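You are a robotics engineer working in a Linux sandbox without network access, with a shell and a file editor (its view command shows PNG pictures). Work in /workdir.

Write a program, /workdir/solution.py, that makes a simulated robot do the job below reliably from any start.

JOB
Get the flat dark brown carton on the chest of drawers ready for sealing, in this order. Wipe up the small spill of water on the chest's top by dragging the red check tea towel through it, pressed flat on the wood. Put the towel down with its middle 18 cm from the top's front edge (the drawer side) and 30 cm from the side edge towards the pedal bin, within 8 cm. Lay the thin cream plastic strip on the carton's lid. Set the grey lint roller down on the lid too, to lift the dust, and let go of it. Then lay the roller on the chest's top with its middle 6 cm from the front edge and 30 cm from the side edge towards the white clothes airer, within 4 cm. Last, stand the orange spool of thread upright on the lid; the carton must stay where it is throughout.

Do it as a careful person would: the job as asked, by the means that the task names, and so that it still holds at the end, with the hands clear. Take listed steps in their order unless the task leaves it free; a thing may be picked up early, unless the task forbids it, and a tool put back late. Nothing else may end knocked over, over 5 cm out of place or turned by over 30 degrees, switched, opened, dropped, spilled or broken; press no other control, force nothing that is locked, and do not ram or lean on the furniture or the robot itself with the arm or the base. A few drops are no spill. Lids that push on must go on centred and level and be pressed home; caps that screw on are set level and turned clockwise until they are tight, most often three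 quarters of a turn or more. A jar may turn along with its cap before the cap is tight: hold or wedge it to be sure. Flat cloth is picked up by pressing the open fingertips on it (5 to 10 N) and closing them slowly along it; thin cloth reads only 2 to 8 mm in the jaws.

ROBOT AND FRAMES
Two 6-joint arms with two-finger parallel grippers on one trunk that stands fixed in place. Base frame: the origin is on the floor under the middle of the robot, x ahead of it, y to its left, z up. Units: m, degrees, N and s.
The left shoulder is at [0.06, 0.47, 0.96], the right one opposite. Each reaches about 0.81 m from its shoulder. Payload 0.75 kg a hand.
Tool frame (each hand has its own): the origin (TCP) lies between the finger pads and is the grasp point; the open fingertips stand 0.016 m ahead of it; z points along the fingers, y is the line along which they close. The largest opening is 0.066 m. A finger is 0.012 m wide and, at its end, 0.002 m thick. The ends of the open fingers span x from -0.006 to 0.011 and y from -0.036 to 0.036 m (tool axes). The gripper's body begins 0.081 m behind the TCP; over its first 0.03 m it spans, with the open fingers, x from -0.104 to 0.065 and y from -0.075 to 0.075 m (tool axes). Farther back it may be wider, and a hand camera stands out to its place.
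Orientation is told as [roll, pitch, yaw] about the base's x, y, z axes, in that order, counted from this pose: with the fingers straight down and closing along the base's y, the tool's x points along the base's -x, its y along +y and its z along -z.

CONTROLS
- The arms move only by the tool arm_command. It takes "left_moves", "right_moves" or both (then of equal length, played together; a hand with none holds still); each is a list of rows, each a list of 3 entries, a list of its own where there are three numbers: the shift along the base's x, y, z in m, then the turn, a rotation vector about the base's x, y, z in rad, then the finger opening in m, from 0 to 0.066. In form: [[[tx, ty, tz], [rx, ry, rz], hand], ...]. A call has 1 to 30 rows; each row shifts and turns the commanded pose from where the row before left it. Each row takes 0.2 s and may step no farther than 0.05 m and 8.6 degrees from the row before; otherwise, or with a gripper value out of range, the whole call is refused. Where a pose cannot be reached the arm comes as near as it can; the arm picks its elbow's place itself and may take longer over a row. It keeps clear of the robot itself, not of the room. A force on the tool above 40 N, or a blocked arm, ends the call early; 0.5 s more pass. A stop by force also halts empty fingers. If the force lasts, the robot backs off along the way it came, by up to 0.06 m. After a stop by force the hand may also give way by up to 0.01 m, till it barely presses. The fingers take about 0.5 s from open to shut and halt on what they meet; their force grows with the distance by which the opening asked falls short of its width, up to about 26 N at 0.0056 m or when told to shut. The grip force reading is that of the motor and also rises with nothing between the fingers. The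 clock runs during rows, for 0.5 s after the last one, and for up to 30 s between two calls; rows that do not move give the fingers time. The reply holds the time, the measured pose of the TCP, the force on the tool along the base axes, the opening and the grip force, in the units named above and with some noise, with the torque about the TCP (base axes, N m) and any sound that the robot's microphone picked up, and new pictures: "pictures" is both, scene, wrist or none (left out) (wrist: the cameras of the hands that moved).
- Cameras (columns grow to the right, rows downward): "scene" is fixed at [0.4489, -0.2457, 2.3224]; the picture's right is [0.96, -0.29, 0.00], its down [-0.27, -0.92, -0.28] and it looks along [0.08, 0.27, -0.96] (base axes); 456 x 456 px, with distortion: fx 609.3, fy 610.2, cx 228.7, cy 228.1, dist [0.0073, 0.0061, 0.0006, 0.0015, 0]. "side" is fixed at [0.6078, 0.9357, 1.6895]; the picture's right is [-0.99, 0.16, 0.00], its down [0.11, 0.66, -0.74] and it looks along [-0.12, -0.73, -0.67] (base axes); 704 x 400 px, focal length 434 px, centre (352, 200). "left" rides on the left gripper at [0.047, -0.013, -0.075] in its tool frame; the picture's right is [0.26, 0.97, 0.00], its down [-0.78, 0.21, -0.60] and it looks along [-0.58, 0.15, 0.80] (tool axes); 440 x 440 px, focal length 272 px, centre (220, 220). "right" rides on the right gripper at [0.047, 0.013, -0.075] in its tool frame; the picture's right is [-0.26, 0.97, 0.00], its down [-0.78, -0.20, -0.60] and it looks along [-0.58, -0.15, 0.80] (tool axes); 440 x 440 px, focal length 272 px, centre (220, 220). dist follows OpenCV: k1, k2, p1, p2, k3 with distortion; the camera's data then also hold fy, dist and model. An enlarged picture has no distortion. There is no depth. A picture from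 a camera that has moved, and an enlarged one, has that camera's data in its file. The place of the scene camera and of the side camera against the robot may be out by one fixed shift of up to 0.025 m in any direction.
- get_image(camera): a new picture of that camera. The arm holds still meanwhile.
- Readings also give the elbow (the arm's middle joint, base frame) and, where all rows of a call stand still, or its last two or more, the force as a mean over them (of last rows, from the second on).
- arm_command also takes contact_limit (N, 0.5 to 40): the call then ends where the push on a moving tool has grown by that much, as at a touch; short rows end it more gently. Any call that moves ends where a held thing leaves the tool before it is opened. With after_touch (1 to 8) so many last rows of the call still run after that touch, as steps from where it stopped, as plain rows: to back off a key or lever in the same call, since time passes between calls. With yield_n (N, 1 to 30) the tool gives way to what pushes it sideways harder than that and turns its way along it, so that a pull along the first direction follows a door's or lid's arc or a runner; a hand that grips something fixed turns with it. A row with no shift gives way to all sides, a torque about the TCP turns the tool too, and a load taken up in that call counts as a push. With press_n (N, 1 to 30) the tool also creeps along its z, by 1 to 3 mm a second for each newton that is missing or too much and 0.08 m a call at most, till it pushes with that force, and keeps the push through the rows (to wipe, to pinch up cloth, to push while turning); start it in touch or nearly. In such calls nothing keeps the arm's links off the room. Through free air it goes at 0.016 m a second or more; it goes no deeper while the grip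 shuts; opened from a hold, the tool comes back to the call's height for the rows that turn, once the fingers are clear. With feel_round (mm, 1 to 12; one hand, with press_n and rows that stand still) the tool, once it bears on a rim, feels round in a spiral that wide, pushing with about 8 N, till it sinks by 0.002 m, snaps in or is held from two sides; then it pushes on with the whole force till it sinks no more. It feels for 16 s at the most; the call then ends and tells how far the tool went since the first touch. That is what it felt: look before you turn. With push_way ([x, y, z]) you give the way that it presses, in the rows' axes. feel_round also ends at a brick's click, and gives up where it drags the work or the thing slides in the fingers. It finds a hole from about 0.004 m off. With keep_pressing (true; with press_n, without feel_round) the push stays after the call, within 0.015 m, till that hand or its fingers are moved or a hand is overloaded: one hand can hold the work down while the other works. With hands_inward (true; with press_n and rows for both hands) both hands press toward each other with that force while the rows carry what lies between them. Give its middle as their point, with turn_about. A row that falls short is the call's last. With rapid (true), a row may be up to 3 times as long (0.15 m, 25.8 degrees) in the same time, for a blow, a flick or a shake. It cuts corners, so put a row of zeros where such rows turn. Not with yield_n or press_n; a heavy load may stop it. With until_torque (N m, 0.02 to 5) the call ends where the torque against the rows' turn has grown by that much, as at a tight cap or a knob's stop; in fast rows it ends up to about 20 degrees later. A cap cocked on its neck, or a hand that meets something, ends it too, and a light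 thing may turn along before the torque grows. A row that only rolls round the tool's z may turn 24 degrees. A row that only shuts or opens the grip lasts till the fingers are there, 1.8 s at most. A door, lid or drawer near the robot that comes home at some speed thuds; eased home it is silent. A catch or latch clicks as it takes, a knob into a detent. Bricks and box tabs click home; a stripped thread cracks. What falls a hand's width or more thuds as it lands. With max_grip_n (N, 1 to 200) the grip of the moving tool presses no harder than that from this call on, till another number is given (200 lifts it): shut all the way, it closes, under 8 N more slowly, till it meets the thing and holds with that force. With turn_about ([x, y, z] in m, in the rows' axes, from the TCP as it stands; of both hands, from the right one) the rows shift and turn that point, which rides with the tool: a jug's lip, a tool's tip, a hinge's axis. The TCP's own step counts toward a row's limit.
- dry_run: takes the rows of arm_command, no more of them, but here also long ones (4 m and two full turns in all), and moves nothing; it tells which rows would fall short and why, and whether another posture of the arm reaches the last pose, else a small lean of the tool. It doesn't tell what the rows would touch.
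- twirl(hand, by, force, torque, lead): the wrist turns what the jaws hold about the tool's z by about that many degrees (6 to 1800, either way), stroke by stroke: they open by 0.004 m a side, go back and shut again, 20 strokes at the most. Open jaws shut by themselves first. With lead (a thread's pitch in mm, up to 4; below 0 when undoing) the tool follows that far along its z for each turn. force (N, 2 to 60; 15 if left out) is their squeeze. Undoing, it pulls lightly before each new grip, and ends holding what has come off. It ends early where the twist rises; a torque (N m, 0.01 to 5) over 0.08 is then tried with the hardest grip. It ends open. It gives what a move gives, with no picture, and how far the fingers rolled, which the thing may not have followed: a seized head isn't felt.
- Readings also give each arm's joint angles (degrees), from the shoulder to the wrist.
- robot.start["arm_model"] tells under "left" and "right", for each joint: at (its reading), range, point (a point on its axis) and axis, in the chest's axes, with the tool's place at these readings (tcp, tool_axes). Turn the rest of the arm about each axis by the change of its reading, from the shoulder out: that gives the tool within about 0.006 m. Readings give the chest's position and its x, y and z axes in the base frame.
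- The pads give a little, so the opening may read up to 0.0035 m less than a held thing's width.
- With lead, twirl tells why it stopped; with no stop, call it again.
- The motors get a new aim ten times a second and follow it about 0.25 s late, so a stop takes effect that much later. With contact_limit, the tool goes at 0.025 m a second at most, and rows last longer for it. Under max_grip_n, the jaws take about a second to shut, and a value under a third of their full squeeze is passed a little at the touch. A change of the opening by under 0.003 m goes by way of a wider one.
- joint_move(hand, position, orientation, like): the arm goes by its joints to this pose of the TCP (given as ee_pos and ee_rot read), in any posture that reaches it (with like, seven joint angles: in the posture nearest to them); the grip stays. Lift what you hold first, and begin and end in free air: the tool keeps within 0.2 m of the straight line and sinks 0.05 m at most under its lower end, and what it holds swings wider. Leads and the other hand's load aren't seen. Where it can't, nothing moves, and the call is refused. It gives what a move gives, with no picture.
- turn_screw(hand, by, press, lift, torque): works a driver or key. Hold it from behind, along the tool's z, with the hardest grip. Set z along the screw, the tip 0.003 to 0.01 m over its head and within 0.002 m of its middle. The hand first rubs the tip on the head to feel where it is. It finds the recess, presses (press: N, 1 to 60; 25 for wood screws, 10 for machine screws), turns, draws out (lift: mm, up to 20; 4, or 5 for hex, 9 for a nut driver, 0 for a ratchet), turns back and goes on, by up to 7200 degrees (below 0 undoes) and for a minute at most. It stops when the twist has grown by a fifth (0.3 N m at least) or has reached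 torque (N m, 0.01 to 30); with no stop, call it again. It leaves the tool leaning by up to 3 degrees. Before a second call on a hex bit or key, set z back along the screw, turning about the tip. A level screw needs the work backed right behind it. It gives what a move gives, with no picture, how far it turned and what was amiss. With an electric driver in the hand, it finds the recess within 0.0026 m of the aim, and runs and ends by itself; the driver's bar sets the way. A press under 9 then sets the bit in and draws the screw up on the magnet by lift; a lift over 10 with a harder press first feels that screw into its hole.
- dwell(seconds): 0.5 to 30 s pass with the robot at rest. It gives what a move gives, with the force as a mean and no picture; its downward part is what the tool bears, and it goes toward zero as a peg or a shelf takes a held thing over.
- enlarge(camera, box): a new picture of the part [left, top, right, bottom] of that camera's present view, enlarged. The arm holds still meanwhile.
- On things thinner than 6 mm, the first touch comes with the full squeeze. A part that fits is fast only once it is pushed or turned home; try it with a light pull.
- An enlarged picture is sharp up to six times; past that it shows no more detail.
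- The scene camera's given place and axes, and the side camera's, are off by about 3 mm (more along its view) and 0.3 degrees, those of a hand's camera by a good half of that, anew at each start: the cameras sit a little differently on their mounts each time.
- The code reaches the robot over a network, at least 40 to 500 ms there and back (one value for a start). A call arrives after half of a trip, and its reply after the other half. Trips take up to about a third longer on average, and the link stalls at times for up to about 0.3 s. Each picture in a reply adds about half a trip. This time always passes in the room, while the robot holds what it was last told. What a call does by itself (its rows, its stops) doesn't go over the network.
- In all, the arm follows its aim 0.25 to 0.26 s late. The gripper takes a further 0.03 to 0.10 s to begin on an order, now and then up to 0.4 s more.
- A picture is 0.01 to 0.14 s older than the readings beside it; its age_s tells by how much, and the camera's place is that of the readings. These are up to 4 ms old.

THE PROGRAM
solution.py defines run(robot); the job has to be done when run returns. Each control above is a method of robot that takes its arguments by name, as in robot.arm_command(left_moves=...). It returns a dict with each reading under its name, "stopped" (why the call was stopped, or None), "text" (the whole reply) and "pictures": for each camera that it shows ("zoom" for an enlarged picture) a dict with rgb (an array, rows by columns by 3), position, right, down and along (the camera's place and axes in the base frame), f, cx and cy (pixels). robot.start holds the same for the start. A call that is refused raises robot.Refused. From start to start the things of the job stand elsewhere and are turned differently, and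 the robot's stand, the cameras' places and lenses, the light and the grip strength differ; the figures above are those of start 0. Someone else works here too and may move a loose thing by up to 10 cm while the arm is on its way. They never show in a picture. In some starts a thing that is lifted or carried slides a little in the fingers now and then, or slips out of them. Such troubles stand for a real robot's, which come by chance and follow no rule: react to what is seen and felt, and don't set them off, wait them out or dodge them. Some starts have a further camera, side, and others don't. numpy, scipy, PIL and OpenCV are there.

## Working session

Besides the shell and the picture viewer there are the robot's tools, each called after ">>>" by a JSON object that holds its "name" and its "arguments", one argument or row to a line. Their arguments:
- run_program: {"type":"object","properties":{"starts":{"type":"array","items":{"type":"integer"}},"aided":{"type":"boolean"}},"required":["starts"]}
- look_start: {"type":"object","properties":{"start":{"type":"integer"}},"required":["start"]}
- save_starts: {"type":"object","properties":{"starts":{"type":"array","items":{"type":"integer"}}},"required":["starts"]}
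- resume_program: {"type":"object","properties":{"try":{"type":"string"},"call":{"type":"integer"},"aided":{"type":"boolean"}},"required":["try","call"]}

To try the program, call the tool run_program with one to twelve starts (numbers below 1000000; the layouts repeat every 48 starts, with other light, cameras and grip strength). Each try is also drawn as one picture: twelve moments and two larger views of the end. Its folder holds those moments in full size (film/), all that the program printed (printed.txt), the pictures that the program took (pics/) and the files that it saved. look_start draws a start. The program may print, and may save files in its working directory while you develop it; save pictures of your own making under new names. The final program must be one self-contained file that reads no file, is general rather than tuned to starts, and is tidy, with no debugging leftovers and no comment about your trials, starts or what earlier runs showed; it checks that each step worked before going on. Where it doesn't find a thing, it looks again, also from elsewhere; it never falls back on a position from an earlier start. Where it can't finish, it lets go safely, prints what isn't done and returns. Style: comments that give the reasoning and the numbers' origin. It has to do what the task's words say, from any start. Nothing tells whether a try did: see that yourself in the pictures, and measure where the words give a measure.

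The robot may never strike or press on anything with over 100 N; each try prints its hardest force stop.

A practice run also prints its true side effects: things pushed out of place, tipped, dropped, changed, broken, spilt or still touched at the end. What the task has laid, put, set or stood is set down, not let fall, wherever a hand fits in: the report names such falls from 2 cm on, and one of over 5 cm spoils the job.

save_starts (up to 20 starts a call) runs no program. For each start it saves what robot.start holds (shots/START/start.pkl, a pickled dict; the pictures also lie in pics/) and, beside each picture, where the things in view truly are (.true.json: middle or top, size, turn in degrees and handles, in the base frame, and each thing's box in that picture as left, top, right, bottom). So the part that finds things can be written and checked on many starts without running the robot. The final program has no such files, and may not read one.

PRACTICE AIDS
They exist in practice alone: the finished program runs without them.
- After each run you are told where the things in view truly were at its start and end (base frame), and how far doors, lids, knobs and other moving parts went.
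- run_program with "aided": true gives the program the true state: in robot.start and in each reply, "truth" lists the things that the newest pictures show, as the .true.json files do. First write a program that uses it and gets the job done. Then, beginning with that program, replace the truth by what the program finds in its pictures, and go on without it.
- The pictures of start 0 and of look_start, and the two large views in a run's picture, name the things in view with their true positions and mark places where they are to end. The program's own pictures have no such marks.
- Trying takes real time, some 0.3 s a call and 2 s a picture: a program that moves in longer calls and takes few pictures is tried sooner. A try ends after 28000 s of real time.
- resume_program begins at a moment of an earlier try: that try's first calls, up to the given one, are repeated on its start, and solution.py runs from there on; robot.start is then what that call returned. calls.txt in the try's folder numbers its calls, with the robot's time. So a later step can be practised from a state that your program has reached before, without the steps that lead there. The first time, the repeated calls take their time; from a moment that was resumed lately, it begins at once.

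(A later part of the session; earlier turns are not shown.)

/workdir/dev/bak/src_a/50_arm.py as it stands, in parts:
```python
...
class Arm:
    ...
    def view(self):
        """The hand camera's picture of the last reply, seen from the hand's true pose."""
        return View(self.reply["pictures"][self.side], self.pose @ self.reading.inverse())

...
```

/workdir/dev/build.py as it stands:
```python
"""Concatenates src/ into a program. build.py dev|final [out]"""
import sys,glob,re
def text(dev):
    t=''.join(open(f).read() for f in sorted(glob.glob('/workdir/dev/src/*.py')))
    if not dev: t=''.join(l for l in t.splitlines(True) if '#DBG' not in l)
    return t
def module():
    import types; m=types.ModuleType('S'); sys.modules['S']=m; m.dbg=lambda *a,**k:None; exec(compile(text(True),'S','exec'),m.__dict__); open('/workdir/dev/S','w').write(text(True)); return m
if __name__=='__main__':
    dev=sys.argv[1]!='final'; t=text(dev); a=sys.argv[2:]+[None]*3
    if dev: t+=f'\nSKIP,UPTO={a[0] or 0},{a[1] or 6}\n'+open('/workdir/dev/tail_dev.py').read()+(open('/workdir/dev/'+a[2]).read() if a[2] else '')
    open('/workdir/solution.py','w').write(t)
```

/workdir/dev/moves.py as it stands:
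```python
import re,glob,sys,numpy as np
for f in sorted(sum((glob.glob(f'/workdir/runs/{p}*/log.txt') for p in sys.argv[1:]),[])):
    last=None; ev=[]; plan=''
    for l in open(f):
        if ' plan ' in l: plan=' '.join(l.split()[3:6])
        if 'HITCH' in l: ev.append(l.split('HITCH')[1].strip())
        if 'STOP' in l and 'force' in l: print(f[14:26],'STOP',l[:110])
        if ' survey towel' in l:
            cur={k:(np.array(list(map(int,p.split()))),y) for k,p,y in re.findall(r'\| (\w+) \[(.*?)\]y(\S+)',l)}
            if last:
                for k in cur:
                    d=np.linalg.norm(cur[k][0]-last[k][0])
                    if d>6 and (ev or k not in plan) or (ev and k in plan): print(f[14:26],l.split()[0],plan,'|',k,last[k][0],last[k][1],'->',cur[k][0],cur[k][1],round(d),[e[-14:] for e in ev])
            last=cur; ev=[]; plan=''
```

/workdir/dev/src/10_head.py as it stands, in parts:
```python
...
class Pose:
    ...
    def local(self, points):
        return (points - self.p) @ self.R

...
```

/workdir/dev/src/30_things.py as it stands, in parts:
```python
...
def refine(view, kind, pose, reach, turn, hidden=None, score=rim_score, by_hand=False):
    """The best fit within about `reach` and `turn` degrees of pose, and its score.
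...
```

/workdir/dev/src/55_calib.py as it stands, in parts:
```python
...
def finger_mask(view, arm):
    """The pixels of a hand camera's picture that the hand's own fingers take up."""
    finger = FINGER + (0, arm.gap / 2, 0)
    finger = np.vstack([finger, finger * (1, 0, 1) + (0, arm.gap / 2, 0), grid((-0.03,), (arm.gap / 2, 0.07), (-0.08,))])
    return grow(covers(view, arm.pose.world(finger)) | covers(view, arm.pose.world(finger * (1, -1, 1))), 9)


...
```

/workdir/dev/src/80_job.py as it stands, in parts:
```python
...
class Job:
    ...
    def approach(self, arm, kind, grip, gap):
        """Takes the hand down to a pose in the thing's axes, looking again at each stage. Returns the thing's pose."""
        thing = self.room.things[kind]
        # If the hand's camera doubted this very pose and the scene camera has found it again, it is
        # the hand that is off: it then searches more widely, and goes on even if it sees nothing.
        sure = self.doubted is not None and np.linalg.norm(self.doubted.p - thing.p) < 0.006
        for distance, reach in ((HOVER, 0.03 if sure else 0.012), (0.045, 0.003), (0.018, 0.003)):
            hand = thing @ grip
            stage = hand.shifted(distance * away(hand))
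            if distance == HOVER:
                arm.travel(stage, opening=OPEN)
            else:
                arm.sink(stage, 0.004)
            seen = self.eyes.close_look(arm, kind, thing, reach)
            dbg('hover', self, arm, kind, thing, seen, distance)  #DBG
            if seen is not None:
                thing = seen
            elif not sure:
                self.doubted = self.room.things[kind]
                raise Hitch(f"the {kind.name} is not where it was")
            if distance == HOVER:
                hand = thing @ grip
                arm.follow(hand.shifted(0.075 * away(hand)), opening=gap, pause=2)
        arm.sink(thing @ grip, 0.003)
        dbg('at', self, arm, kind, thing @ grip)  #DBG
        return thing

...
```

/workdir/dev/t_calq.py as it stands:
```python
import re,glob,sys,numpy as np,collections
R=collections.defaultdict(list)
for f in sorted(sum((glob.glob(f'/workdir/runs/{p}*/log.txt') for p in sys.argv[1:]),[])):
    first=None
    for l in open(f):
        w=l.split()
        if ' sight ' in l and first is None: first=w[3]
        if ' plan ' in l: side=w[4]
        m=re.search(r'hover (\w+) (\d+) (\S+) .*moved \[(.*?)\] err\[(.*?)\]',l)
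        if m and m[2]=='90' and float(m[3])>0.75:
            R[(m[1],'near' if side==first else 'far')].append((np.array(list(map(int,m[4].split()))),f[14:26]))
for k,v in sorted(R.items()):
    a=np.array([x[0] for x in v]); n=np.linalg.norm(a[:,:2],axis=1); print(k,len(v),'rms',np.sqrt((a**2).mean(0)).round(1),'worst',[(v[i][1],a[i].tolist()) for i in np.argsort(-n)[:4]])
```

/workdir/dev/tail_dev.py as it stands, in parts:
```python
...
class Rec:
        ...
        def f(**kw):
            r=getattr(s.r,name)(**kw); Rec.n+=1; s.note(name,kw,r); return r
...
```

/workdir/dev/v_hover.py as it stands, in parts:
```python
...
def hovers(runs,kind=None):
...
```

```bash
cd /workdir/dev; cat > t_reach.py <<'E'
from v_hover import *
import glob
runs=[f.split('/')[-2] for p in sys.argv[1:] for f in sorted(glob.glob(f'/workdir/runs/{p}*/log.pkl'))]; n0=0
for run,n,T,r,arm,k,old in hovers(runs):
    if r['dist']<0.08: continue
    v=arm.view(); h=S.finger_mask(v,arm); n0+=1
    o=[S.refine(v,k,old,x,3,h,S.edge_score,True) for x in(0.009,0.012,0.03)]
    d=[np.round(old.local(p.p)*1000).astype(int).tolist() for p,s in o]
    if max(np.linalg.norm(o[0][0].p-p.p) for p,s in o[1:])>0.005: print(run,n,k.name,[(x,round(float(s),2)) for x,(p,s) in zip(d,o)],'true moved',round(1000*np.linalg.norm(np.array(T[N[k.name]]['centre'])+r['shift']-old.p)),flush=True)
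print(n0)
E
(timeout 570 python t_reach.py 027 > /tmp/a.txt & timeout 570 python t_reach.py 015 > /tmp/b.txt; wait); cat /tmp/a.txt /tmp/b.txt
```

```text
027_start22 164 spool [([1, -4, 2], 0.41), ([1, -4, 2], 0.41), ([1, -16, -29], 0.93)] true moved 3
027_start33 158 roller [([-1, -4, 0], 0.84), ([-6, -4, -1], 0.83), ([-6, -4, -1], 0.83)] true moved 14
51
015_start19 71 strip [([-2, -4, -1], 0.94), ([10, -5, 1], 0.99), ([12, -5, 0], 1.0)] true moved 2
015_start19 163 spool [([1, -2, -3], 0.91), ([-1, -1, -9], 0.95), ([-1, -1, -9], 0.95)] true moved 2
015_start21 69 strip [([0, 0, 0], 0.91), ([-2, -1, 0], 0.91), ([-16, -1, -1], 0.91)] true moved 3
015_start31 52 strip [([2, -1, -1], 0.99), ([2, -1, -1], 0.99), ([10, -2, -2], 0.99)] true moved 3
015_start5 70 strip [([-5, -4, 3], 0.99), ([-8, -4, 2], 1.0), ([-10, -5, 1], 1.0)] true moved 3
51
```

```bash
cd /workdir/dev; sed -i 's/0.03 if sure else 0.012/0.03 if sure else 0.009/' src/80_job.py; python build.py dev; cat carries.py | head -40; python carries.py 027 2>&1 | tail -50
```

```text
import re,glob,sys
for f in sorted(g for p in sys.argv[1:] for g in glob.glob(f'/workdir/runs/{p}_*/log.txt')):
    L=open(f).read().splitlines(); on=False
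    for i,l in enumerate(L):
        if ' plan ' in l: plan=' '.join(x for x in l.split()[3:] if x!='RELAY').split(' >')[0]
        if '  closed' in l: on=True; seq=[]; m=re.search(r'IN\[(.*?)\]t(\d+)',L[i-1]); seq.append(m.group(0)[2:] if m else '?'); gap=l.split()[3]
        elif on and ' mv ' in l:
            m=re.search(r'IN\[(.*?)\]t(\d+)',l); 
            if m: seq.append(m.group(0)[2:])
        elif on and ('down off' in l or 'LOST' in l):
            on=False; print(f.split('/')[3].replace('start',''),plan,gap,seq[0],seq[-1],f'LOST@{len(seq)-1}' if 'LOST' in l else '')
027_22 strip left c12 g34 x74 t50 l0 r0.45/0.56 0.0125 [-35 5 65]t0 [-36 1 66]t1 
027_22 roller left c15 g66 x60 t46 l8 r0.36/0.55 0.0498 [-43 -2 46]t0 [-43 3 48]t1 
027_22 roller left c6 g66 x60 t50 l0 r0.54/0.48 0.0506 [-38 3 53]t0 [-35 5 52]t0 
027_22 spool right c3 g62 x4 t30 l0 r0.39/0.51 0.0199 [-1 17 4]t1 [-1 24 3]t2 
027_23 strip right c12 g34 x-71 t36 l8 r0.37/0.50 0.0131 [-45 2 48]t9 [-44 -0 47]t8 
027_23 roller left c15 g66 x20 t26 l8 r0.43/0.51 0.05 [21 -1 -7]t0 [26 -1 -9]t1 
027_23 roller right c14 g65 x16 t38 l24 r0.56/0.48 0.0512 [23 -1 -5]t0 [24 -3 -6]t1 
027_23 roller right c6 g65 x19 t29 l16 r0.53/0.54 0.0505 [25 -1 -7]t2 [23 1 -7]t2 
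027_23 spool right c2 g62 x4 t30 l0 r0.34/0.50 0.021 [4 1 2]t0 [5 -1 1]t1 
027_24 strip left c12 g34 x72 t50 l4 r0.44/0.55 0.0131 [-35 -9 64]t2 [-32 -10 62]t3 
027_24 roller left c18 g65 x61 t43 l16 r0.40/0.55 0.0507 [-48 -1 44]t0 [-48 -10 40]t0 
027_24 roller left c6 g66 x60 t45 l0 r0.54/0.47 0.0508 [-41 -8 46]t0 [-43 -4 50]t0 
027_24 spool right c3 g62 x4 t40 l0 r0.36/0.51 0.0207 [3 3 -0]t0 [4 0 2]t0 
027_27 strip right c3 g54 x45 t20 l0 r0.39/0.49 0.0131 [-34 1 25]t0 [-38 3 27]t1 
027_27 roller right c6 g66 x19 t25 l16 r0.54/0.48 0.0499 [22 1 -7]t0 [22 2 -9]t0 
027_27 roller right c1 g65 x20 t17 l8 r0.50/0.38 0.0492 [20 3 -6]t0 [22 1 -5]t1 
027_27 spool right c1 g62 x4 t10 l0 r0.42/0.48 0.0198 [-3 2 1]t1 [-2 3 2]t1 
027_28 strip right c14 g28 x-66 t21 l8 r0.46/0.55 0.0129 [-52 2 34]t9 [-52 2 31]t9 
027_28 roller left c20 g66 x19 t38 l16 r0.33/0.55 0.0505 [-20 4 -13]t1 [-18 2 -9]t1 
027_28 roller left c8 g65 x15 t38 l24 r0.55/0.44 0.0509 [24 -2 3]t0 [24 -3 3]t0 
027_28 spool right c5 g62 x4 t40 l0 r0.38/0.52 0.0209 [7 3 -2]t0 [6 3 -0]t1 
027_30 strip left c6 g54 x73 t40 l0 r0.37/0.53 0.0132 [-40 -1 57]t0 [-41 -5 58]t0 
027_30 roller left c9 g66 x60 t36 l8 r0.38/0.54 0.049 [-51 2 37]t0 [-49 -6 36]t1 
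027_30 roller left c4 g66 x60 t35 l0 r0.53/0.46 0.0495 [-48 -5 38]t0 [-48 -1 38]t1 
027_30 spool right c3 g62 x4 t30 l0 r0.39/0.52 0.0224 [4 2 8]t0 [4 0 7]t1 
027_32 strip right c7 g28 x-4 t17 l8 r0.39/0.49 0.0139 [3 3 7]t0 [3 -5 6]t4 
027_32 roller left c5 g66 x35 t21 l8 r0.33/0.50 0.0512 [-45 -6 14]t1 [-44 -0 15]t1 
027_32 roller right c5 g66 x20 t26 l8 r0.53/0.48 0.05 [23 1 -24]t0 [25 -3 -20]t1 
027_32 roller right c2 g65 x20 t26 l8 r0.48/0.48 0.0502 [23 -4 -20]t1 [20 0 -25]t2 
027_32 spool right c1 g62 x4 t20 l0 r0.32/0.49 0.021 [2 -5 -4]t0 [3 -2 -8]t0 
027_33 strip right c11 g34 x-66 t21 l8 r0.41/0.54 0.0131 [-47 3 28]t5 [-48 -4 27]t6 
027_33 roller left c11 g66 x35 t21 l8 r0.36/0.49 0.049 [-43 -8 9]t0 [-44 1 10]t1 
027_33 roller right c10 g65 x16 t38 l24 r0.55/0.48 0.0509 [29 2 -14]t2 [30 -6 -11]t2 
027_33 roller right c4 g65 x20 t30 l0 r0.51/0.54 0.0507 [26 -2 -21]t1 [24 -9 -18]t1 
027_33 spool right c2 g62 x4 t30 l0 r0.34/0.49 0.0212 [6 -7 -4]t0 [7 -6 -6]t1 
027_34 strip right c12 g34 x-66 t21 l8 r0.40/0.55 0.0131 [-51 0 31]t3 [-53 -3 30]t5 
027_34 roller left c16 g66 x35 t20 l0 r0.43/0.49 0.0505 [-30 2 12]t0 [-38 -4 15]t1 
027_34 roller right c14 g65 x16 t38 l24 r0.56/0.46 0.0509 [23 0 -10]t0 [23 -3 -8]t0 
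027_34 roller right c5 g66 x34 t29 l16 r0.50/0.54 0.0506 [37 -2 -19]t0 [39 -2 -20]t0 
027_34 spool right c2 g62 x4 t30 l0 r0.34/0.49 0.0213 [-2 -5 2]t0 [-1 -5 1]t0 
027_54 strip right c27 g34 x-54 t46 l8 r0.46/0.57 0.0132 [-24 4 49]t3 [-24 3 47]t6 
027_54 roller left c35 g65 x60 t41 l8 r0.46/0.55 0.0497 [-46 -1 42]t0 [-46 1 42]t0 
027_54 roller right c31 g65 x64 t54 l24 r0.58/0.54 0.0508 [-39 2 54]t1 [-39 2 57]t2 
027_54 roller right c14 g65 x65 t46 l24 r0.54/0.51 0.0511 [-48 4 48]t3 [-49 4 48]t3 
027_54 spool right c5 g62 x4 t40 l0 r0.41/0.53 0.0212 [3 2 3]t0 [4 2 1]t0 
027_60 strip left c15 g54 x46 t20 l0 r0.55/0.48 0.0129 [-46 -1 29]t0 [-45 1 31]t0 
027_60 strip right c6 g54 x-54 t45 l4 r0.53/0.52 0.0129 [-24 2 39]t1 [-26 -0 46]t1 
027_60 roller left c26 g66 x60 t50 l0 r0.39/0.57 0.0503 [-43 -2 52]t0 [-45 -3 52]t0 
027_60 roller right c11 g65 x16 t38 l24 r0.52/0.55 0.051 [28 -2 -10]t1 [26 -4 -12]t1 
027_60 spool right c2 g62 x4 t30 l0 r0.37/0.49 0.0205 [-3 -5 -0]t1 [-1 -5 -1]t0 
```

```bash
cd /workdir/dev; python moves.py 010 011 012 013 014 015 016 027 | cut -c1-190
```

```text
011_start2/l 48  | roller [ 77 268  26] -88.0 -> [ 20 273  26] -93.0 57 []
011_start6/l STOP  63 129.8     mv r 5 [21 -302 24]  F [4, 2, 0] g 0.035 r0.448   IN[-25 -2 60]t0y90 CARTON7 STOP stopped in row
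011_start9/l 32  | roller [ 61 190  26] -102.0 -> [ 62 199  26] -112.0 9 []
012_start3/l STOP  13  30.0     mv r 14 [150 18 15] e[0 -2 15] 0.3d F [-8, -4, -4] g 0.04 r0.498  5  STOP stopped in row 14 (rig
012_start3/l STOP  18  38.1     mv r 14 [214 98 52] e[-6 -2 52] 1.2d F [-8, -5, -6] g 0.04 r0.461  5  STOP stopped in row 8 (rig
012_start3/l STOP  22  43.8     mv r 15 [217 97 58] e[-3 -3 58] 1.1d F [-8, -6, -5] g 0.04 r0.433  5  STOP stopped in row 7 (rig
012_start3/l STOP  27  52.6     mv r 18 [215 101 13] e[-5 1 13] 1.7d F [-1, 2, -2] g 0.04 r0.405  5  STOP stopped in row 17 (rig
012_start3/l STOP  32  61.6     mv r 18 [216 101 24] e[-4 1 24] 1.9d F [-2, -2, -2] g 0.04 r0.386  5  STOP stopped in row 15 (ri
012_start3/l STOP  37  69.8     mv r 17 [219 98 38] e[-1 -2 38] 0.7d F [1, -2, -3] g 0.04 r0.374  5  STOP stopped in row 12 (rig
012_start3/l STOP  41  75.4     mv r 19 [217 102 83] e[-3 2 83] 14.3d F [3, -1, -1] g 0.04 r0.403  5  STOP stopped in row 8 (rig
012_start3/l STOP  46  83.2     mv r 16 [219 99 24] e[-1 -1 24] 4.1d F [1, 4, 0] g 0.04 r0.404  5  STOP stopped in row 16 (right
012_start3/l STOP  51  92.2     mv r 12 [147 17 28] e[-3 -3 28] 0.1d F [-10, -4, -4] g 0.0655 r0.504  5  STOP stopped in row 9 (
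012_start3/l STOP  56  99.8     mv r 14 [151 20 36] e[1 -0 36] 0.4d F [-18, -5, -4] g 0.0656 r0.512  5  STOP stopped in row 9 (r
012_start3/l STOP  61 108.8     mv r 14 [67 -34 25] e[-3 -4 25] 1.3d F [-9, -5, -6] g 0.0402 r0.479  5  STOP stopped in row 13 (
013_start0/l 175 spool right c4 | spool [  14 -356   21] -64.0 -> [  43 -330   21] -59.0 39 ['t where it was']
013_start1/l 69 strip right c6 | strip [  25 -263    6] 79.0 -> [  21 -262    6] 76.0 4 ['ot in the hand']
013_start1/l 137 roller right c12 | roller [ 51 -41  25] 15.0 -> [ 51 -41  25] 15.0 0 ['t where it was']
013_start10/ 142 roller left c6 | strip [ 174 -296   81] 164.0 -> [ 173 -304   81] 169.0 8 ['ot in the hand']
013_start10/ 142 roller left c6 | roller [ 114 -211  101] -2.0 -> [ 107 -263  101] -5.0 52 ['ot in the hand']
013_start10/ 200 spool left c6 | strip [ 173 -304   81] 170.0 -> [ 241 -309   81] 170.0 68 []
013_start13/ 93 strip right c4 | strip [   7 -271    6] -88.0 -> [  25 -240    6] -88.0 36 ['ot in the hand']
014_start11/ 179 roller left RELAY | roller [ 51 -43  26] -1.0 -> [ 52 -62  26] 5.0 19 ['ot in the hand']
014_start12/ 103 roller left c25 | roller [ 70 225  26] 95.0 -> [ 70 225  26] 95.0 0 ['arm is held up']
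014_start12/ 234 roller left c2 | roller [  42 -115   26] 61.0 -> [  42 -115   26] 61.0 0 ['t where it was']
014_start12/ 269 roller left c2 | roller [  42 -115   26] 61.0 -> [  42 -115   26] 61.0 0 ['ot in the hand']
014_start12/ 292 roller left RELAY | roller [  42 -115   26] 61.0 -> [  42 -115   26] 61.0 0 ['t where it was']
014_start12/ 327 roller left RELAY | roller [  42 -115   26] 61.0 -> [  42 -115   26] 61.0 0 ['ot in the hand']
014_start14/ 116 roller left c28 | roller [ 72 224  26] 86.0 -> [ 99 240  27] 89.0 31 ['ot in the hand']
014_start21/ 76 strip right c22 | strip [  25 -240    6] 90.0 -> [  25 -240    6] 90.0 0 ['t where it was']
014_start21/ STOP  85 186.3     mv r 2 [18 -306 45] e[-1 9 17] 2.0d F [1, 2, 2] g 0.028 r0.402   IN[-3 -2 77]t0y90 STOP stopped 
014_start21/ 109 strip right c22 | spool [  13 -362   21] 148.0 -> [  17 -371   14] -178.0 12 []
014_start31/ 61 strip right c21 | strip [  31 -258    6] 77.0 -> [  31 -258    6] 77.0 0 ['t where it was']
014_start31/ 88 strip right c21 | strip [  31 -258    6] 77.0 -> [  29 -256    6] 79.0 3 ['ot in the hand']
014_start31/ 119 strip right c20 | strip [  29 -256    6] 79.0 -> [  34 -257    6] 83.0 5 ['ot in the hand']
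014_start8/l 169 roller right c18 | roller [ 43 -45  26] 0.0 -> [ 43 -45  26] 0.0 0 ['t where it was']
015_start11/ 149 roller right c7 | roller [ 129 -284  101] -6.0 -> [ 180 -315  101] -6.0 60 ['t where it was']
015_start17/ STOP 120 232.1     mv r 4 [55 -36 61] e[19 26 -85] 3.3d F [-16, -26, -9] g 0.051 r0.597   IN[-23 -6 -13]t4y75 STOP 
015_start18/ 95 strip right c10 | spool [  23 -356   21] -90.0 -> [  45 -377   21] -90.0 30 []
015_start20/ 62 strip left c10 | strip [  25 -240    6] 90.0 -> [  52 -253    6] 90.0 30 ['t where it was']
015_start21/ 94 strip right c19 | spool [  13 -362   21] 148.0 -> [  23 -363   21] 148.0 10 []
016_start20/ 67 strip left c10 | strip [  25 -240    6] 90.0 -> [  36 -141    6] 90.0 100 ['t where it was']
016_start20/ 89 strip left c6 | strip [  36 -141    6] 90.0 -> [  34 -138    6] 91.0 4 ['ot in the hand']
027_start22/ 170 spool right c3 | spool [  40 -370   21] 90.0 -> [  40 -370   21] 90.0 0 ['t where it was']
027_start24/ 114 roller left c18 | strip [ 228 -249   81] 135.0 -> [ 294 -249   81] 135.0 66 []
027_start27/ 65 strip right c9 | strip [  25 -240    6] 90.0 -> [  39 -182    6] 90.0 60 ['t where it was']
```

View /workdir/runs/027_start33/film.png

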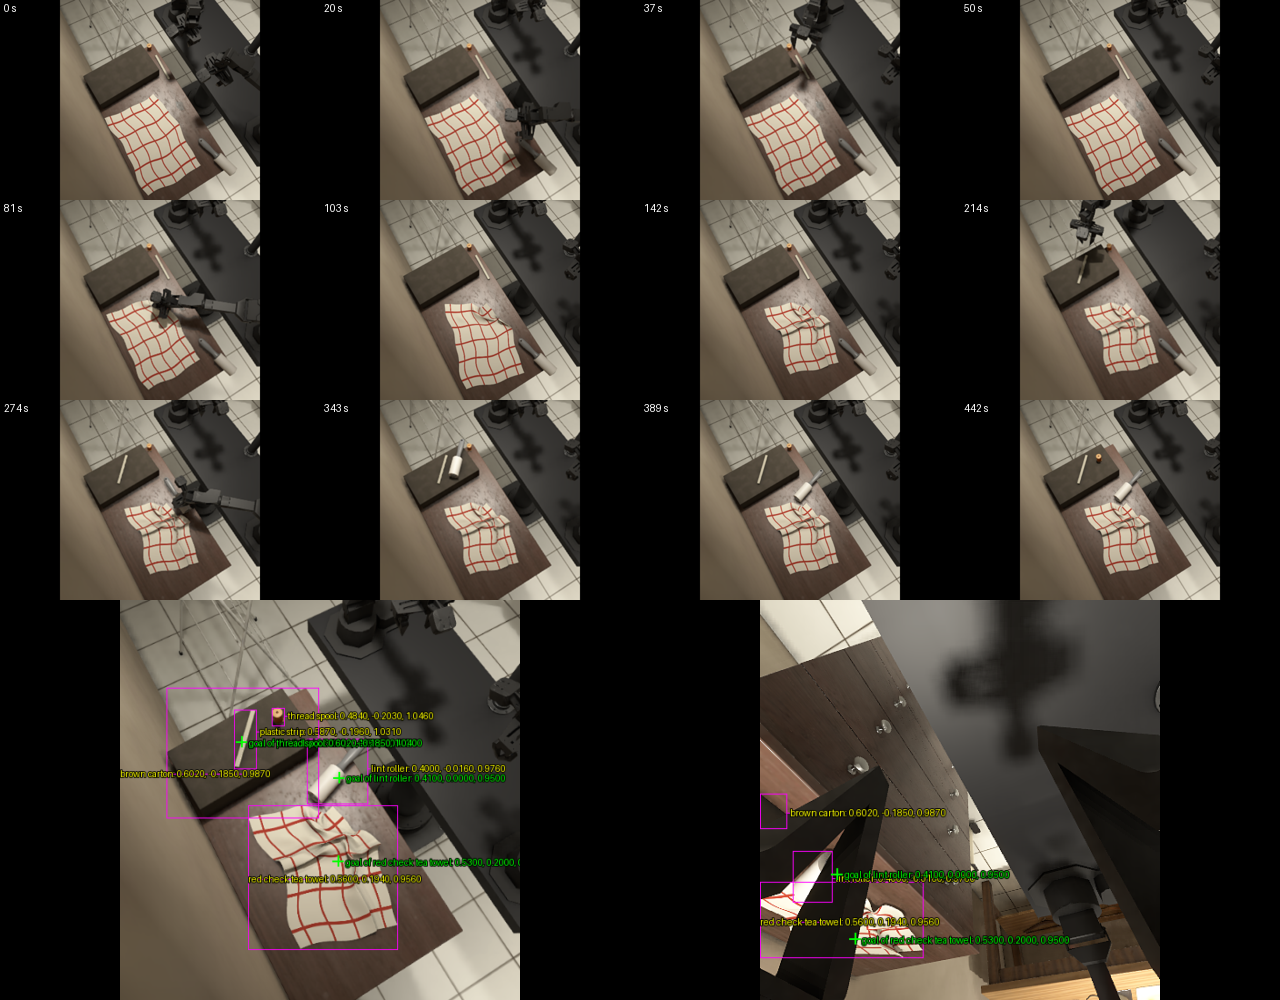

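>>> {"name": "run_program", "arguments": {
  "starts": [22,29,49,50,55,56,57,58,61,62,65,83],
  "aided": true
}}

```text
start 22: the program ran to its end; ended at 328 s after 185 calls; force stops 0; side effects: none; picture: runs/028_start22/film.png
truly, at the start (base frame, m): red check tea towel middle [0.632, 0.302, 0.951]; chest of drawers top top [0.573, 0.2, 0.95], turned -90.0 degrees; plastic strip middle [0.359, -0.04, 0.956], turned 85.0 degrees; brown carton middle [0.6, -0.06, 0.987], turned 180.0 degrees; lint roller middle [0.391, 0.503, 0.976], turned 110.0 degrees; thread spool middle [0.39, -0.17, 0.971], turned 90.0 degrees; top chest drawer middle [0.506, 0.2, 0.81], slid to 0.0 (shut 0.0, open 0.343)
truly, at the end (base frame, m): red check tea towel middle [0.567, 0.314, 0.953]; chest of drawers top top [0.573, 0.2, 0.95], turned -90.0 degrees; plastic strip middle [0.583, -0.043, 1.031], turned 135.0 degrees; brown carton middle [0.6, -0.06, 0.987], turned 180.0 degrees; lint roller middle [0.404, 0.094, 0.976], turned 70.0 degrees; thread spool middle [0.48, -0.087, 1.046], turned 122.0 degrees
truly, parts that move: top chest drawer slides from 0 (shut) to 343 (open) mm: 0 at the start, 0 to 0 on the way, 0 at the end; second chest drawer slides from 0 (shut) to 343 (open) mm: 0 at the start, 0 to 0 on the way, 0 at the end
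Looking again: the spool is not where it was.
All done.

start 29: the program ran to its end; ended at 411 s after 228 calls; force stops 0; side effects: none; picture: runs/028_start29/film.png
truly, at the start (base frame, m): red check tea towel middle [0.582, 0.152, 0.951]; chest of drawers top top [0.523, 0.05, 0.95], turned -90.0 degrees; plastic strip middle [0.325, -0.19, 0.956], turned 90.0 degrees; brown carton middle [0.548, -0.238, 0.987], turned -169.0 degrees; lint roller middle [0.343, 0.362, 0.976], turned 106.0 degrees; thread spool middle [0.316, -0.329, 0.971], turned 61.0 degrees
truly, at the end (base frame, m): red check tea towel middle [0.516, 0.142, 0.954]; chest of drawers top top [0.523, 0.05, 0.95], turned -90.0 degrees; plastic strip middle [0.571, -0.266, 1.031], turned 42.0 degrees; brown carton middle [0.547, -0.237, 0.987], turned -169.0 degrees; lint roller middle [0.356, -0.059, 0.976], turned 20.0 degrees; thread spool middle [0.478, -0.267, 1.046], turned 57.0 degrees
truly, parts that move: top chest drawer slides from 0 (shut) to 343 (open) mm: 0 at the start, 0 to 0 on the way, 0 at the end; second chest drawer slides from 0 (shut) to 343 (open) mm: 0 at the start, 0 to 0 on the way, 0 at the end
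Looking again: the strip is not where it was.
All done.

start 49: the program ran to its end; ended at 394 s after 202 calls; force stops 0; side effects: none; picture: runs/028_start49/film.png
truly, at the start (base frame, m): red check tea towel middle [0.632, 0.202, 0.951]; chest of drawers top top [0.573, 0.1, 0.95], turned -90.0 degrees; plastic strip middle [0.375, -0.163, 0.956], turned 79.0 degrees; brown carton middle [0.6, -0.16, 0.987], turned -180.0 degrees; lint roller middle [0.428, 0.349, 0.976], turned -91.0 degrees; thread spool middle [0.436, -0.285, 0.971], turned 14.0 degrees; top chest drawer middle [0.506, 0.1, 0.81], slid to 0.0 (shut 0.0, open 0.343)
truly, at the end (base frame, m): red check tea towel middle [0.559, 0.197, 0.954]; chest of drawers top top [0.573, 0.1, 0.95], turned -90.0 degrees; plastic strip middle [0.525, -0.117, 1.031], turned 15.0 degrees; brown carton middle [0.6, -0.16, 0.987], turned -180.0 degrees; lint roller middle [0.402, 0.008, 0.976], turned -10.0 degrees; thread spool middle [0.483, -0.204, 1.046], turned -46.0 degrees
truly, parts that move: top chest drawer slides from 0 (shut) to 343 (open) mm: 0 at the start, 0 to 0 on the way, 0 at the end; second chest drawer slides from 0 (shut) to 343 (open) mm: 0 at the start, 0 to 0 on the way, 0 at the end
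All done.

start 50: the program ran to its end; ended at 317 s after 203 calls; force stops 0; side effects: none; picture: runs/028_start50/film.png
truly, at the start (base frame, m): red check tea towel middle [0.632, 0.202, 0.951]; chest of drawers top top [0.573, 0.1, 0.95], turned -90.0 degrees; plastic strip middle [0.375, -0.14, 0.956], turned 90.0 degrees; brown carton middle [0.601, -0.141, 0.987], turned -4.0 degrees; lint roller middle [0.427, 0.368, 0.976], turned -88.0 degrees; thread spool middle [0.37, -0.262, 0.971], turned 1.0 degrees; top chest drawer middle [0.506, 0.1, 0.81], slid to 0.0 (shut 0.0, open 0.343)
truly, at the end (base frame, m): red check tea towel middle [0.574, 0.194, 0.954]; chest of drawers top top [0.573, 0.1, 0.95], turned -90.0 degrees; plastic strip middle [0.59, -0.153, 1.031], turned 41.0 degrees; brown carton middle [0.601, -0.141, 0.987], turned -4.0 degrees; lint roller middle [0.399, 0.0, 0.976], turned 70.0 degrees; thread spool middle [0.479, -0.16, 1.046], turned 13.0 degrees
truly, parts that move: top chest drawer slides from 0 (shut) to 343 (open) mm: 0 at the start, 0 to 0 on the way, 0 at the end; second chest drawer slides from 0 (shut) to 343 (open) mm: 0 at the start, 0 to 0 on the way, 0 at the end
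All done.

start 55: the program ran to its end; ended at 341 s after 225 calls; force stops 0; side effects: none; picture: runs/028_start55/film.png
truly, at the start (base frame, m): red check tea towel middle [0.682, 0.152, 0.951]; chest of drawers top top [0.623, 0.05, 0.95], turned -90.0 degrees; plastic strip middle [0.411, -0.15, 0.956], turned -85.0 degrees; brown carton middle [0.65, -0.21, 0.987], turned 180.0 degrees; lint roller middle [0.434, 0.271, 0.976], turned 100.0 degrees; thread spool middle [0.431, -0.269, 0.971], turned -102.0 degrees
truly, at the end (base frame, m): red check tea towel middle [0.61, 0.153, 0.954]; chest of drawers top top [0.623, 0.05, 0.95], turned -90.0 degrees; plastic strip middle [0.635, -0.226, 1.031], turned -135.0 degrees; brown carton middle [0.65, -0.21, 0.987], turned 180.0 degrees; lint roller middle [0.45, -0.055, 0.976], turned 71.0 degrees; thread spool middle [0.534, -0.243, 1.046], turned -68.0 degrees
truly, parts that move: top chest drawer slides from 0 (shut) to 343 (open) mm: 0 at the start, 0 to 0 on the way, 0 at the end; second chest drawer slides from 0 (shut) to 343 (open) mm: 0 at the start, 0 to 0 on the way, 0 at the end
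All done.

start 56: the program ran to its end; ended at 434 s after 229 calls; force stops 0; side effects: none; picture: runs/028_start56/film.png
truly, at the start (base frame, m): red check tea towel middle [0.632, 0.202, 0.951]; chest of drawers top top [0.573, 0.1, 0.95], turned -90.0 degrees; plastic strip middle [0.388, -0.095, 0.956], turned -86.0 degrees; brown carton middle [0.6, -0.16, 0.987], turned 180.0 degrees; lint roller middle [0.427, 0.386, 0.976], turned -89.0 degrees; thread spool middle [0.367, -0.269, 0.971], turned -154.0 degrees; top chest drawer middle [0.506, 0.1, 0.81], slid to 0.0 (shut 0.0, open 0.343)
truly, at the end (base frame, m): red check tea towel middle [0.557, 0.201, 0.955]; chest of drawers top top [0.573, 0.1, 0.95], turned -90.0 degrees; plastic strip middle [0.523, -0.115, 1.031], turned -165.0 degrees; brown carton middle [0.6, -0.16, 0.987], turned 180.0 degrees; lint roller middle [0.397, 0.008, 0.976], turned -10.0 degrees; thread spool middle [0.5, -0.188, 1.046], turned -156.0 degrees
truly, parts that move: top chest drawer slides from 0 (shut) to 343 (open) mm: 0 at the start, 0 to 0 on the way, 0 at the end; second chest drawer slides from 0 (shut) to 343 (open) mm: 0 at the start, 0 to 0 on the way, 0 at the end
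All done.

start 57: the program ran to its end; ended at 384 s after 245 calls; force stops 0; side effects: none; picture: runs/028_start57/film.png
truly, at the start (base frame, m): red check tea towel middle [0.632, 0.302, 0.951]; chest of drawers top top [0.573, 0.2, 0.95], turned -90.0 degrees; plastic strip middle [0.372, -0.095, 0.956], turned -90.0 degrees; brown carton middle [0.6, -0.06, 0.987], turned 180.0 degrees; lint roller middle [0.411, 0.39, 0.976], turned -102.0 degrees; thread spool middle [0.508, -0.183, 0.971], turned -91.0 degrees; top chest drawer middle [0.506, 0.2, 0.81], slid to 0.0 (shut 0.0, open 0.343)
truly, at the end (base frame, m): red check tea towel middle [0.569, 0.299, 0.952]; chest of drawers top top [0.573, 0.2, 0.95], turned -90.0 degrees; plastic strip middle [0.602, -0.045, 1.031], turned -44.0 degrees; brown carton middle [0.6, -0.06, 0.987], turned -180.0 degrees; lint roller middle [0.394, 0.093, 0.976], turned 79.0 degrees; thread spool middle [0.468, -0.106, 1.046], turned -136.0 degrees
truly, parts that move: top chest drawer slides from 0 (shut) to 343 (open) mm: 0 at the start, 0 to 0 on the way, 0 at the end; second chest drawer slides from 0 (shut) to 343 (open) mm: 0 at the start, 0 to 0 on the way, 0 at the end
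Looking again: the strip is not where it was.
All done.

start 58: the program ran to its end; ended at 351 s after 226 calls; force stops 0; side effects: none; picture: runs/028_start58/film.png
truly, at the start (base frame, m): red check tea towel middle [0.682, 0.452, 0.951]; chest of drawers top top [0.623, 0.35, 0.95], turned -90.0 degrees; plastic strip middle [0.417, 0.139, 0.956], turned 94.0 degrees; brown carton middle [0.65, 0.09, 0.987], turned 180.0 degrees; lint roller middle [0.433, 0.652, 0.976], turned 89.0 degrees; thread spool middle [0.428, -0.009, 0.971], turned -57.0 degrees; top chest drawer middle [0.556, 0.35, 0.81], slid to 0.0 (shut 0.0, open 0.343)
truly, at the end (base frame, m): red check tea towel middle [0.603, 0.446, 0.954]; chest of drawers top top [0.623, 0.35, 0.95], turned -90.0 degrees; plastic strip middle [0.57, 0.044, 1.031], turned 164.0 degrees; brown carton middle [0.65, 0.092, 0.987], turned 179.0 degrees; lint roller middle [0.455, 0.249, 0.976], turned 0.0 degrees; thread spool middle [0.522, 0.123, 1.046], turned -42.0 degrees
truly, parts that move: top chest drawer slides from 0 (shut) to 343 (open) mm: 0 at the start, 0 to 0 on the way, 0 at the end; second chest drawer slides from 0 (shut) to 343 (open) mm: 0 at the start, 0 to 0 on the way, 0 at the end
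Looking again: the spool is not where it was.
Looking again: the spool is not in the hand.
All done.

start 61: the program ran to its end; ended at 303 s after 175 calls; force stops 0; side effects: none; picture: runs/028_start61/film.png
truly, at the start (base frame, m): red check tea towel middle [0.632, -0.198, 0.951]; chest of drawers top top [0.573, -0.3, 0.95], turned -90.0 degrees; plastic strip middle [0.357, -0.571, 0.956], turned -88.0 degrees; brown carton middle [0.6, -0.56, 0.987], turned 180.0 degrees; lint roller middle [0.427, 0.015, 0.976], turned -95.0 degrees; thread spool middle [0.42, -0.687, 0.971], turned 103.0 degrees
truly, at the end (base frame, m): red check tea towel middle [0.554, -0.212, 0.954]; chest of drawers top top [0.573, -0.3, 0.95], turned -90.0 degrees; plastic strip middle [0.518, -0.606, 1.031], turned -1.0 degrees; brown carton middle [0.6, -0.56, 0.987], turned -180.0 degrees; lint roller middle [0.4, -0.402, 0.976], turned 70.0 degrees; thread spool middle [0.531, -0.531, 1.046], turned 42.0 degrees
truly, parts that move: top chest drawer slides from 0 (shut) to 343 (open) mm: 0 at the start, 0 to 0 on the way, 0 at the end; second chest drawer slides from 0 (shut) to 343 (open) mm: 0 at the start, 0 to 0 on the way, 0 at the end
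All done.

start 62: the program ran to its end; ended at 378 s after 209 calls; force stops 0; side effects: none; picture: runs/028_start62/film.png
truly, at the start (base frame, m): red check tea towel middle [0.682, 0.252, 0.951]; chest of drawers top top [0.623, 0.15, 0.95], turned -90.0 degrees; plastic strip middle [0.409, -0.045, 0.956], turned 91.0 degrees; brown carton middle [0.65, -0.11, 0.987], turned 180.0 degrees; lint roller middle [0.472, 0.374, 0.976], turned 86.0 degrees; thread spool middle [0.43, -0.209, 0.971], turned -124.0 degrees
truly, at the end (base frame, m): red check tea towel middle [0.608, 0.247, 0.954]; chest of drawers top top [0.623, 0.15, 0.95], turned -90.0 degrees; plastic strip middle [0.614, -0.095, 1.031], turned 134.0 degrees; brown carton middle [0.65, -0.11, 0.987], turned 180.0 degrees; lint roller middle [0.444, 0.047, 0.976], turned 81.0 degrees; thread spool middle [0.527, -0.134, 1.046], turned -109.0 degrees
truly, parts that move: top chest drawer slides from 0 (shut) to 343 (open) mm: 0 at the start, 0 to 0 on the way, 0 at the end; second chest drawer slides from 0 (shut) to 343 (open) mm: 0 at the start, 0 to 0 on the way, 0 at the end
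Looking again: the strip is not in the hand.
All done.

start 65: the program ran to its end; ended at 459 s after 234 calls; force stops 0; side effects: none; picture: runs/028_start65/film.png
truly, at the start (base frame, m): red check tea towel middle [0.682, 0.252, 0.951]; chest of drawers top top [0.623, 0.15, 0.95], turned -90.0 degrees; plastic strip middle [0.439, -0.06, 0.956], turned -93.0 degrees; brown carton middle [0.65, -0.11, 0.987], turned 180.0 degrees; lint roller middle [0.45, 0.382, 0.976], turned 112.0 degrees; thread spool middle [0.439, -0.195, 0.971], turned -79.0 degrees; top chest drawer middle [0.556, 0.15, 0.81], slid to 0.0 (shut 0.0, open 0.343)
truly, at the end (base frame, m): red check tea towel middle [0.608, 0.251, 0.954]; chest of drawers top top [0.623, 0.15, 0.95], turned -90.0 degrees; plastic strip middle [0.679, -0.126, 1.031], turned 30.0 degrees; brown carton middle [0.65, -0.11, 0.987], turned 180.0 degrees; lint roller middle [0.448, 0.047, 0.976], turned 70.0 degrees; thread spool middle [0.502, -0.158, 1.046], turned -49.0 degrees
truly, parts that move: top chest drawer slides from 0 (shut) to 343 (open) mm: 0 at the start, 0 to 0 on the way, 0 at the end; second chest drawer slides from 0 (shut) to 343 (open) mm: 0 at the start, 0 to 0 on the way, 0 at the end
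Looking again: the roller is not where it was.
All done.

start 83: the program ran to its end; ended at 392 s after 222 calls; force stops 0; side effects: none; picture: runs/028_start83/film.png
truly, at the start (base frame, m): red check tea towel middle [0.682, 0.302, 0.951]; chest of drawers top top [0.623, 0.2, 0.95], turned -90.0 degrees; plastic strip middle [0.423, 0.002, 0.956], turned 96.0 degrees; brown carton middle [0.649, -0.09, 0.987], turned -179.0 degrees; lint roller middle [0.459, 0.459, 0.976], turned -91.0 degrees; thread spool middle [0.417, -0.152, 0.971], turned 36.0 degrees; top chest drawer middle [0.556, 0.2, 0.81], slid to 0.0 (shut 0.0, open 0.343)
truly, at the end (base frame, m): red check tea towel middle [0.636, 0.301, 0.951]; chest of drawers top top [0.623, 0.2, 0.95], turned -90.0 degrees; plastic strip middle [0.576, -0.139, 1.031], turned 166.0 degrees; brown carton middle [0.649, -0.09, 0.987], turned -179.0 degrees; lint roller middle [0.451, 0.098, 0.976], turned 80.0 degrees; thread spool middle [0.528, -0.067, 1.046], turned 83.0 degrees
truly, parts that move: top chest drawer slides from 0 (shut) to 343 (open) mm: 0 at the start, 0 to 0 on the way, 0 at the end; second chest drawer slides from 0 (shut) to 343 (open) mm: 0 at the start, 0 to 0 on the way, 0 at the end
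Looking again: the strip is not where it was.
All done.
```

```bash
cd /workdir/dev; python moves.py 028 | cut -c1-190; python t_calq.py 028; for f in ../runs/028*/log.txt; do awk -v f=$f '/ sight /{s=s" "substr($4,1,1)$NF} END{print substr(f,13,8),s}' $f; done
```

```text
028_start22/ 155 spool right c3 | spool [  40 -370   21] 90.0 -> [  33 -279   21] 90.0 91 ['t where it was']
028_start29/ 84 strip right c10 | strip [  25 -240    6] 90.0 -> [  32 -269    6] 90.0 30 ['t where it was']
028_start55/ 101 strip right c17 | spool [  31 -319   21] -102.0 -> [  48 -344   21] -98.0 30 []
028_start57/ 74 strip left c20 | strip [  22 -295    6] -90.0 -> [  30 -324    6] -91.0 30 ['t where it was']
028_start58/ 177 spool left c5 | spool [  28 -359   21] -57.0 -> [  28 -359   21] -57.0 0 ['t where it was']
028_start58/ 198 spool left c5 | spool [  28 -359   21] -57.0 -> [  18 -354   21] -56.0 11 ['ot in the hand']
028_start62/ 91 strip right c31 | strip [   9 -195    6] 91.0 -> [  24 -194    6] 96.0 15 ['ot in the hand']
028_start65/ 172 roller left c12 | roller [ 119 -262  101] 119.0 -> [ 119 -262  101] 119.0 0 ['t where it was']
028_start83/ 101 strip right c16 | strip [ 86 -42  12] -150.0 -> [ 86 -42  12] -150.0 0 ['t where it was']
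('roller', 'far') 11 rms [3.  1.5 1.1] worst [('028_start62/', [6, 1, 0]), ('028_start55/', [5, 2, 1]), ('028_start50/', [5, 1, 2]), ('028_start29/', [1, 3, 1])]
('roller', 'near') 19 rms [2.7 3.4 2. ] worst [('028_start65/', [2, -8, 5]), ('028_start58/', [8, 2, 4]), ('028_start56/', [0, -6, 1]), ('028_start49/', [-2, -5, 1])]
('spool', 'far') 11 rms [3.4 2.2 0.8] worst [('028_start62/', [7, -2, 1]), ('028_start65/', [6, 4, 1]), ('028_start83/', [3, 4, 1]), ('028_start49/', [2, 3, 0])]
('spool', 'near') 3 rms [16.9  1.   3.6] worst [('028_start58/', [26, -1, 1]), ('028_start58/', [13, -1, 6]), ('028_start61/', [3, 1, 1])]
('strip', 'far') 11 rms [3.2 2.2 0.8] worst [('028_start65/', [8, 0, 1]), ('028_start62/', [4, 3, 1]), ('028_start83/', [2, 4, -1]), ('028_start29/', [1, 3, 0])]
('strip', 'near') 9 rms [3.  3.5 0.9] worst [('028_start62/', [6, -6, 2]), ('028_start58/', [5, -5, 1]), ('028_start57/', [-1, 4, -1]), ('028_start56/', [2, -3, 0])]
start22/  l0.91 l0.96 l0.96 r0.72 r0.72 r0.70
start29/  l0.95 l0.98 l0.96 r0.76 r0.85 r0.77
start49/  l0.90 l0.91 l0.92 r0.83 r0.90 r0.75
start50/  l0.90 l0.92 l0.94 r0.85 r0.89 r0.83
start55/  l0.90 l0.85 l0.90 r0.82 r0.86 r0.78
start56/  l0.90 l0.93 l0.92 r0.65 r0.74 r0.59
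start57/  l0.89 l0.93 l0.94 r0.65 r0.74 r0.60
start58/  l0.90 l0.95 l0.96 r0.40 r0.45 r0.48 r0.50 r0.41 r0.48 r0.47 r0.43 r0.48
start61/  r0.89 r0.92 r0.93 l0.67 l0.59 l0.73
start62/  l0.95 l0.97 l0.97 r0.67 r0.74 r0.61
start65/  l0.91 l0.95 l0.95 r0.54 r0.66 r0.54
start83/  l0.90 l0.93 l0.94 r0.79 r0.82 r0.68
```

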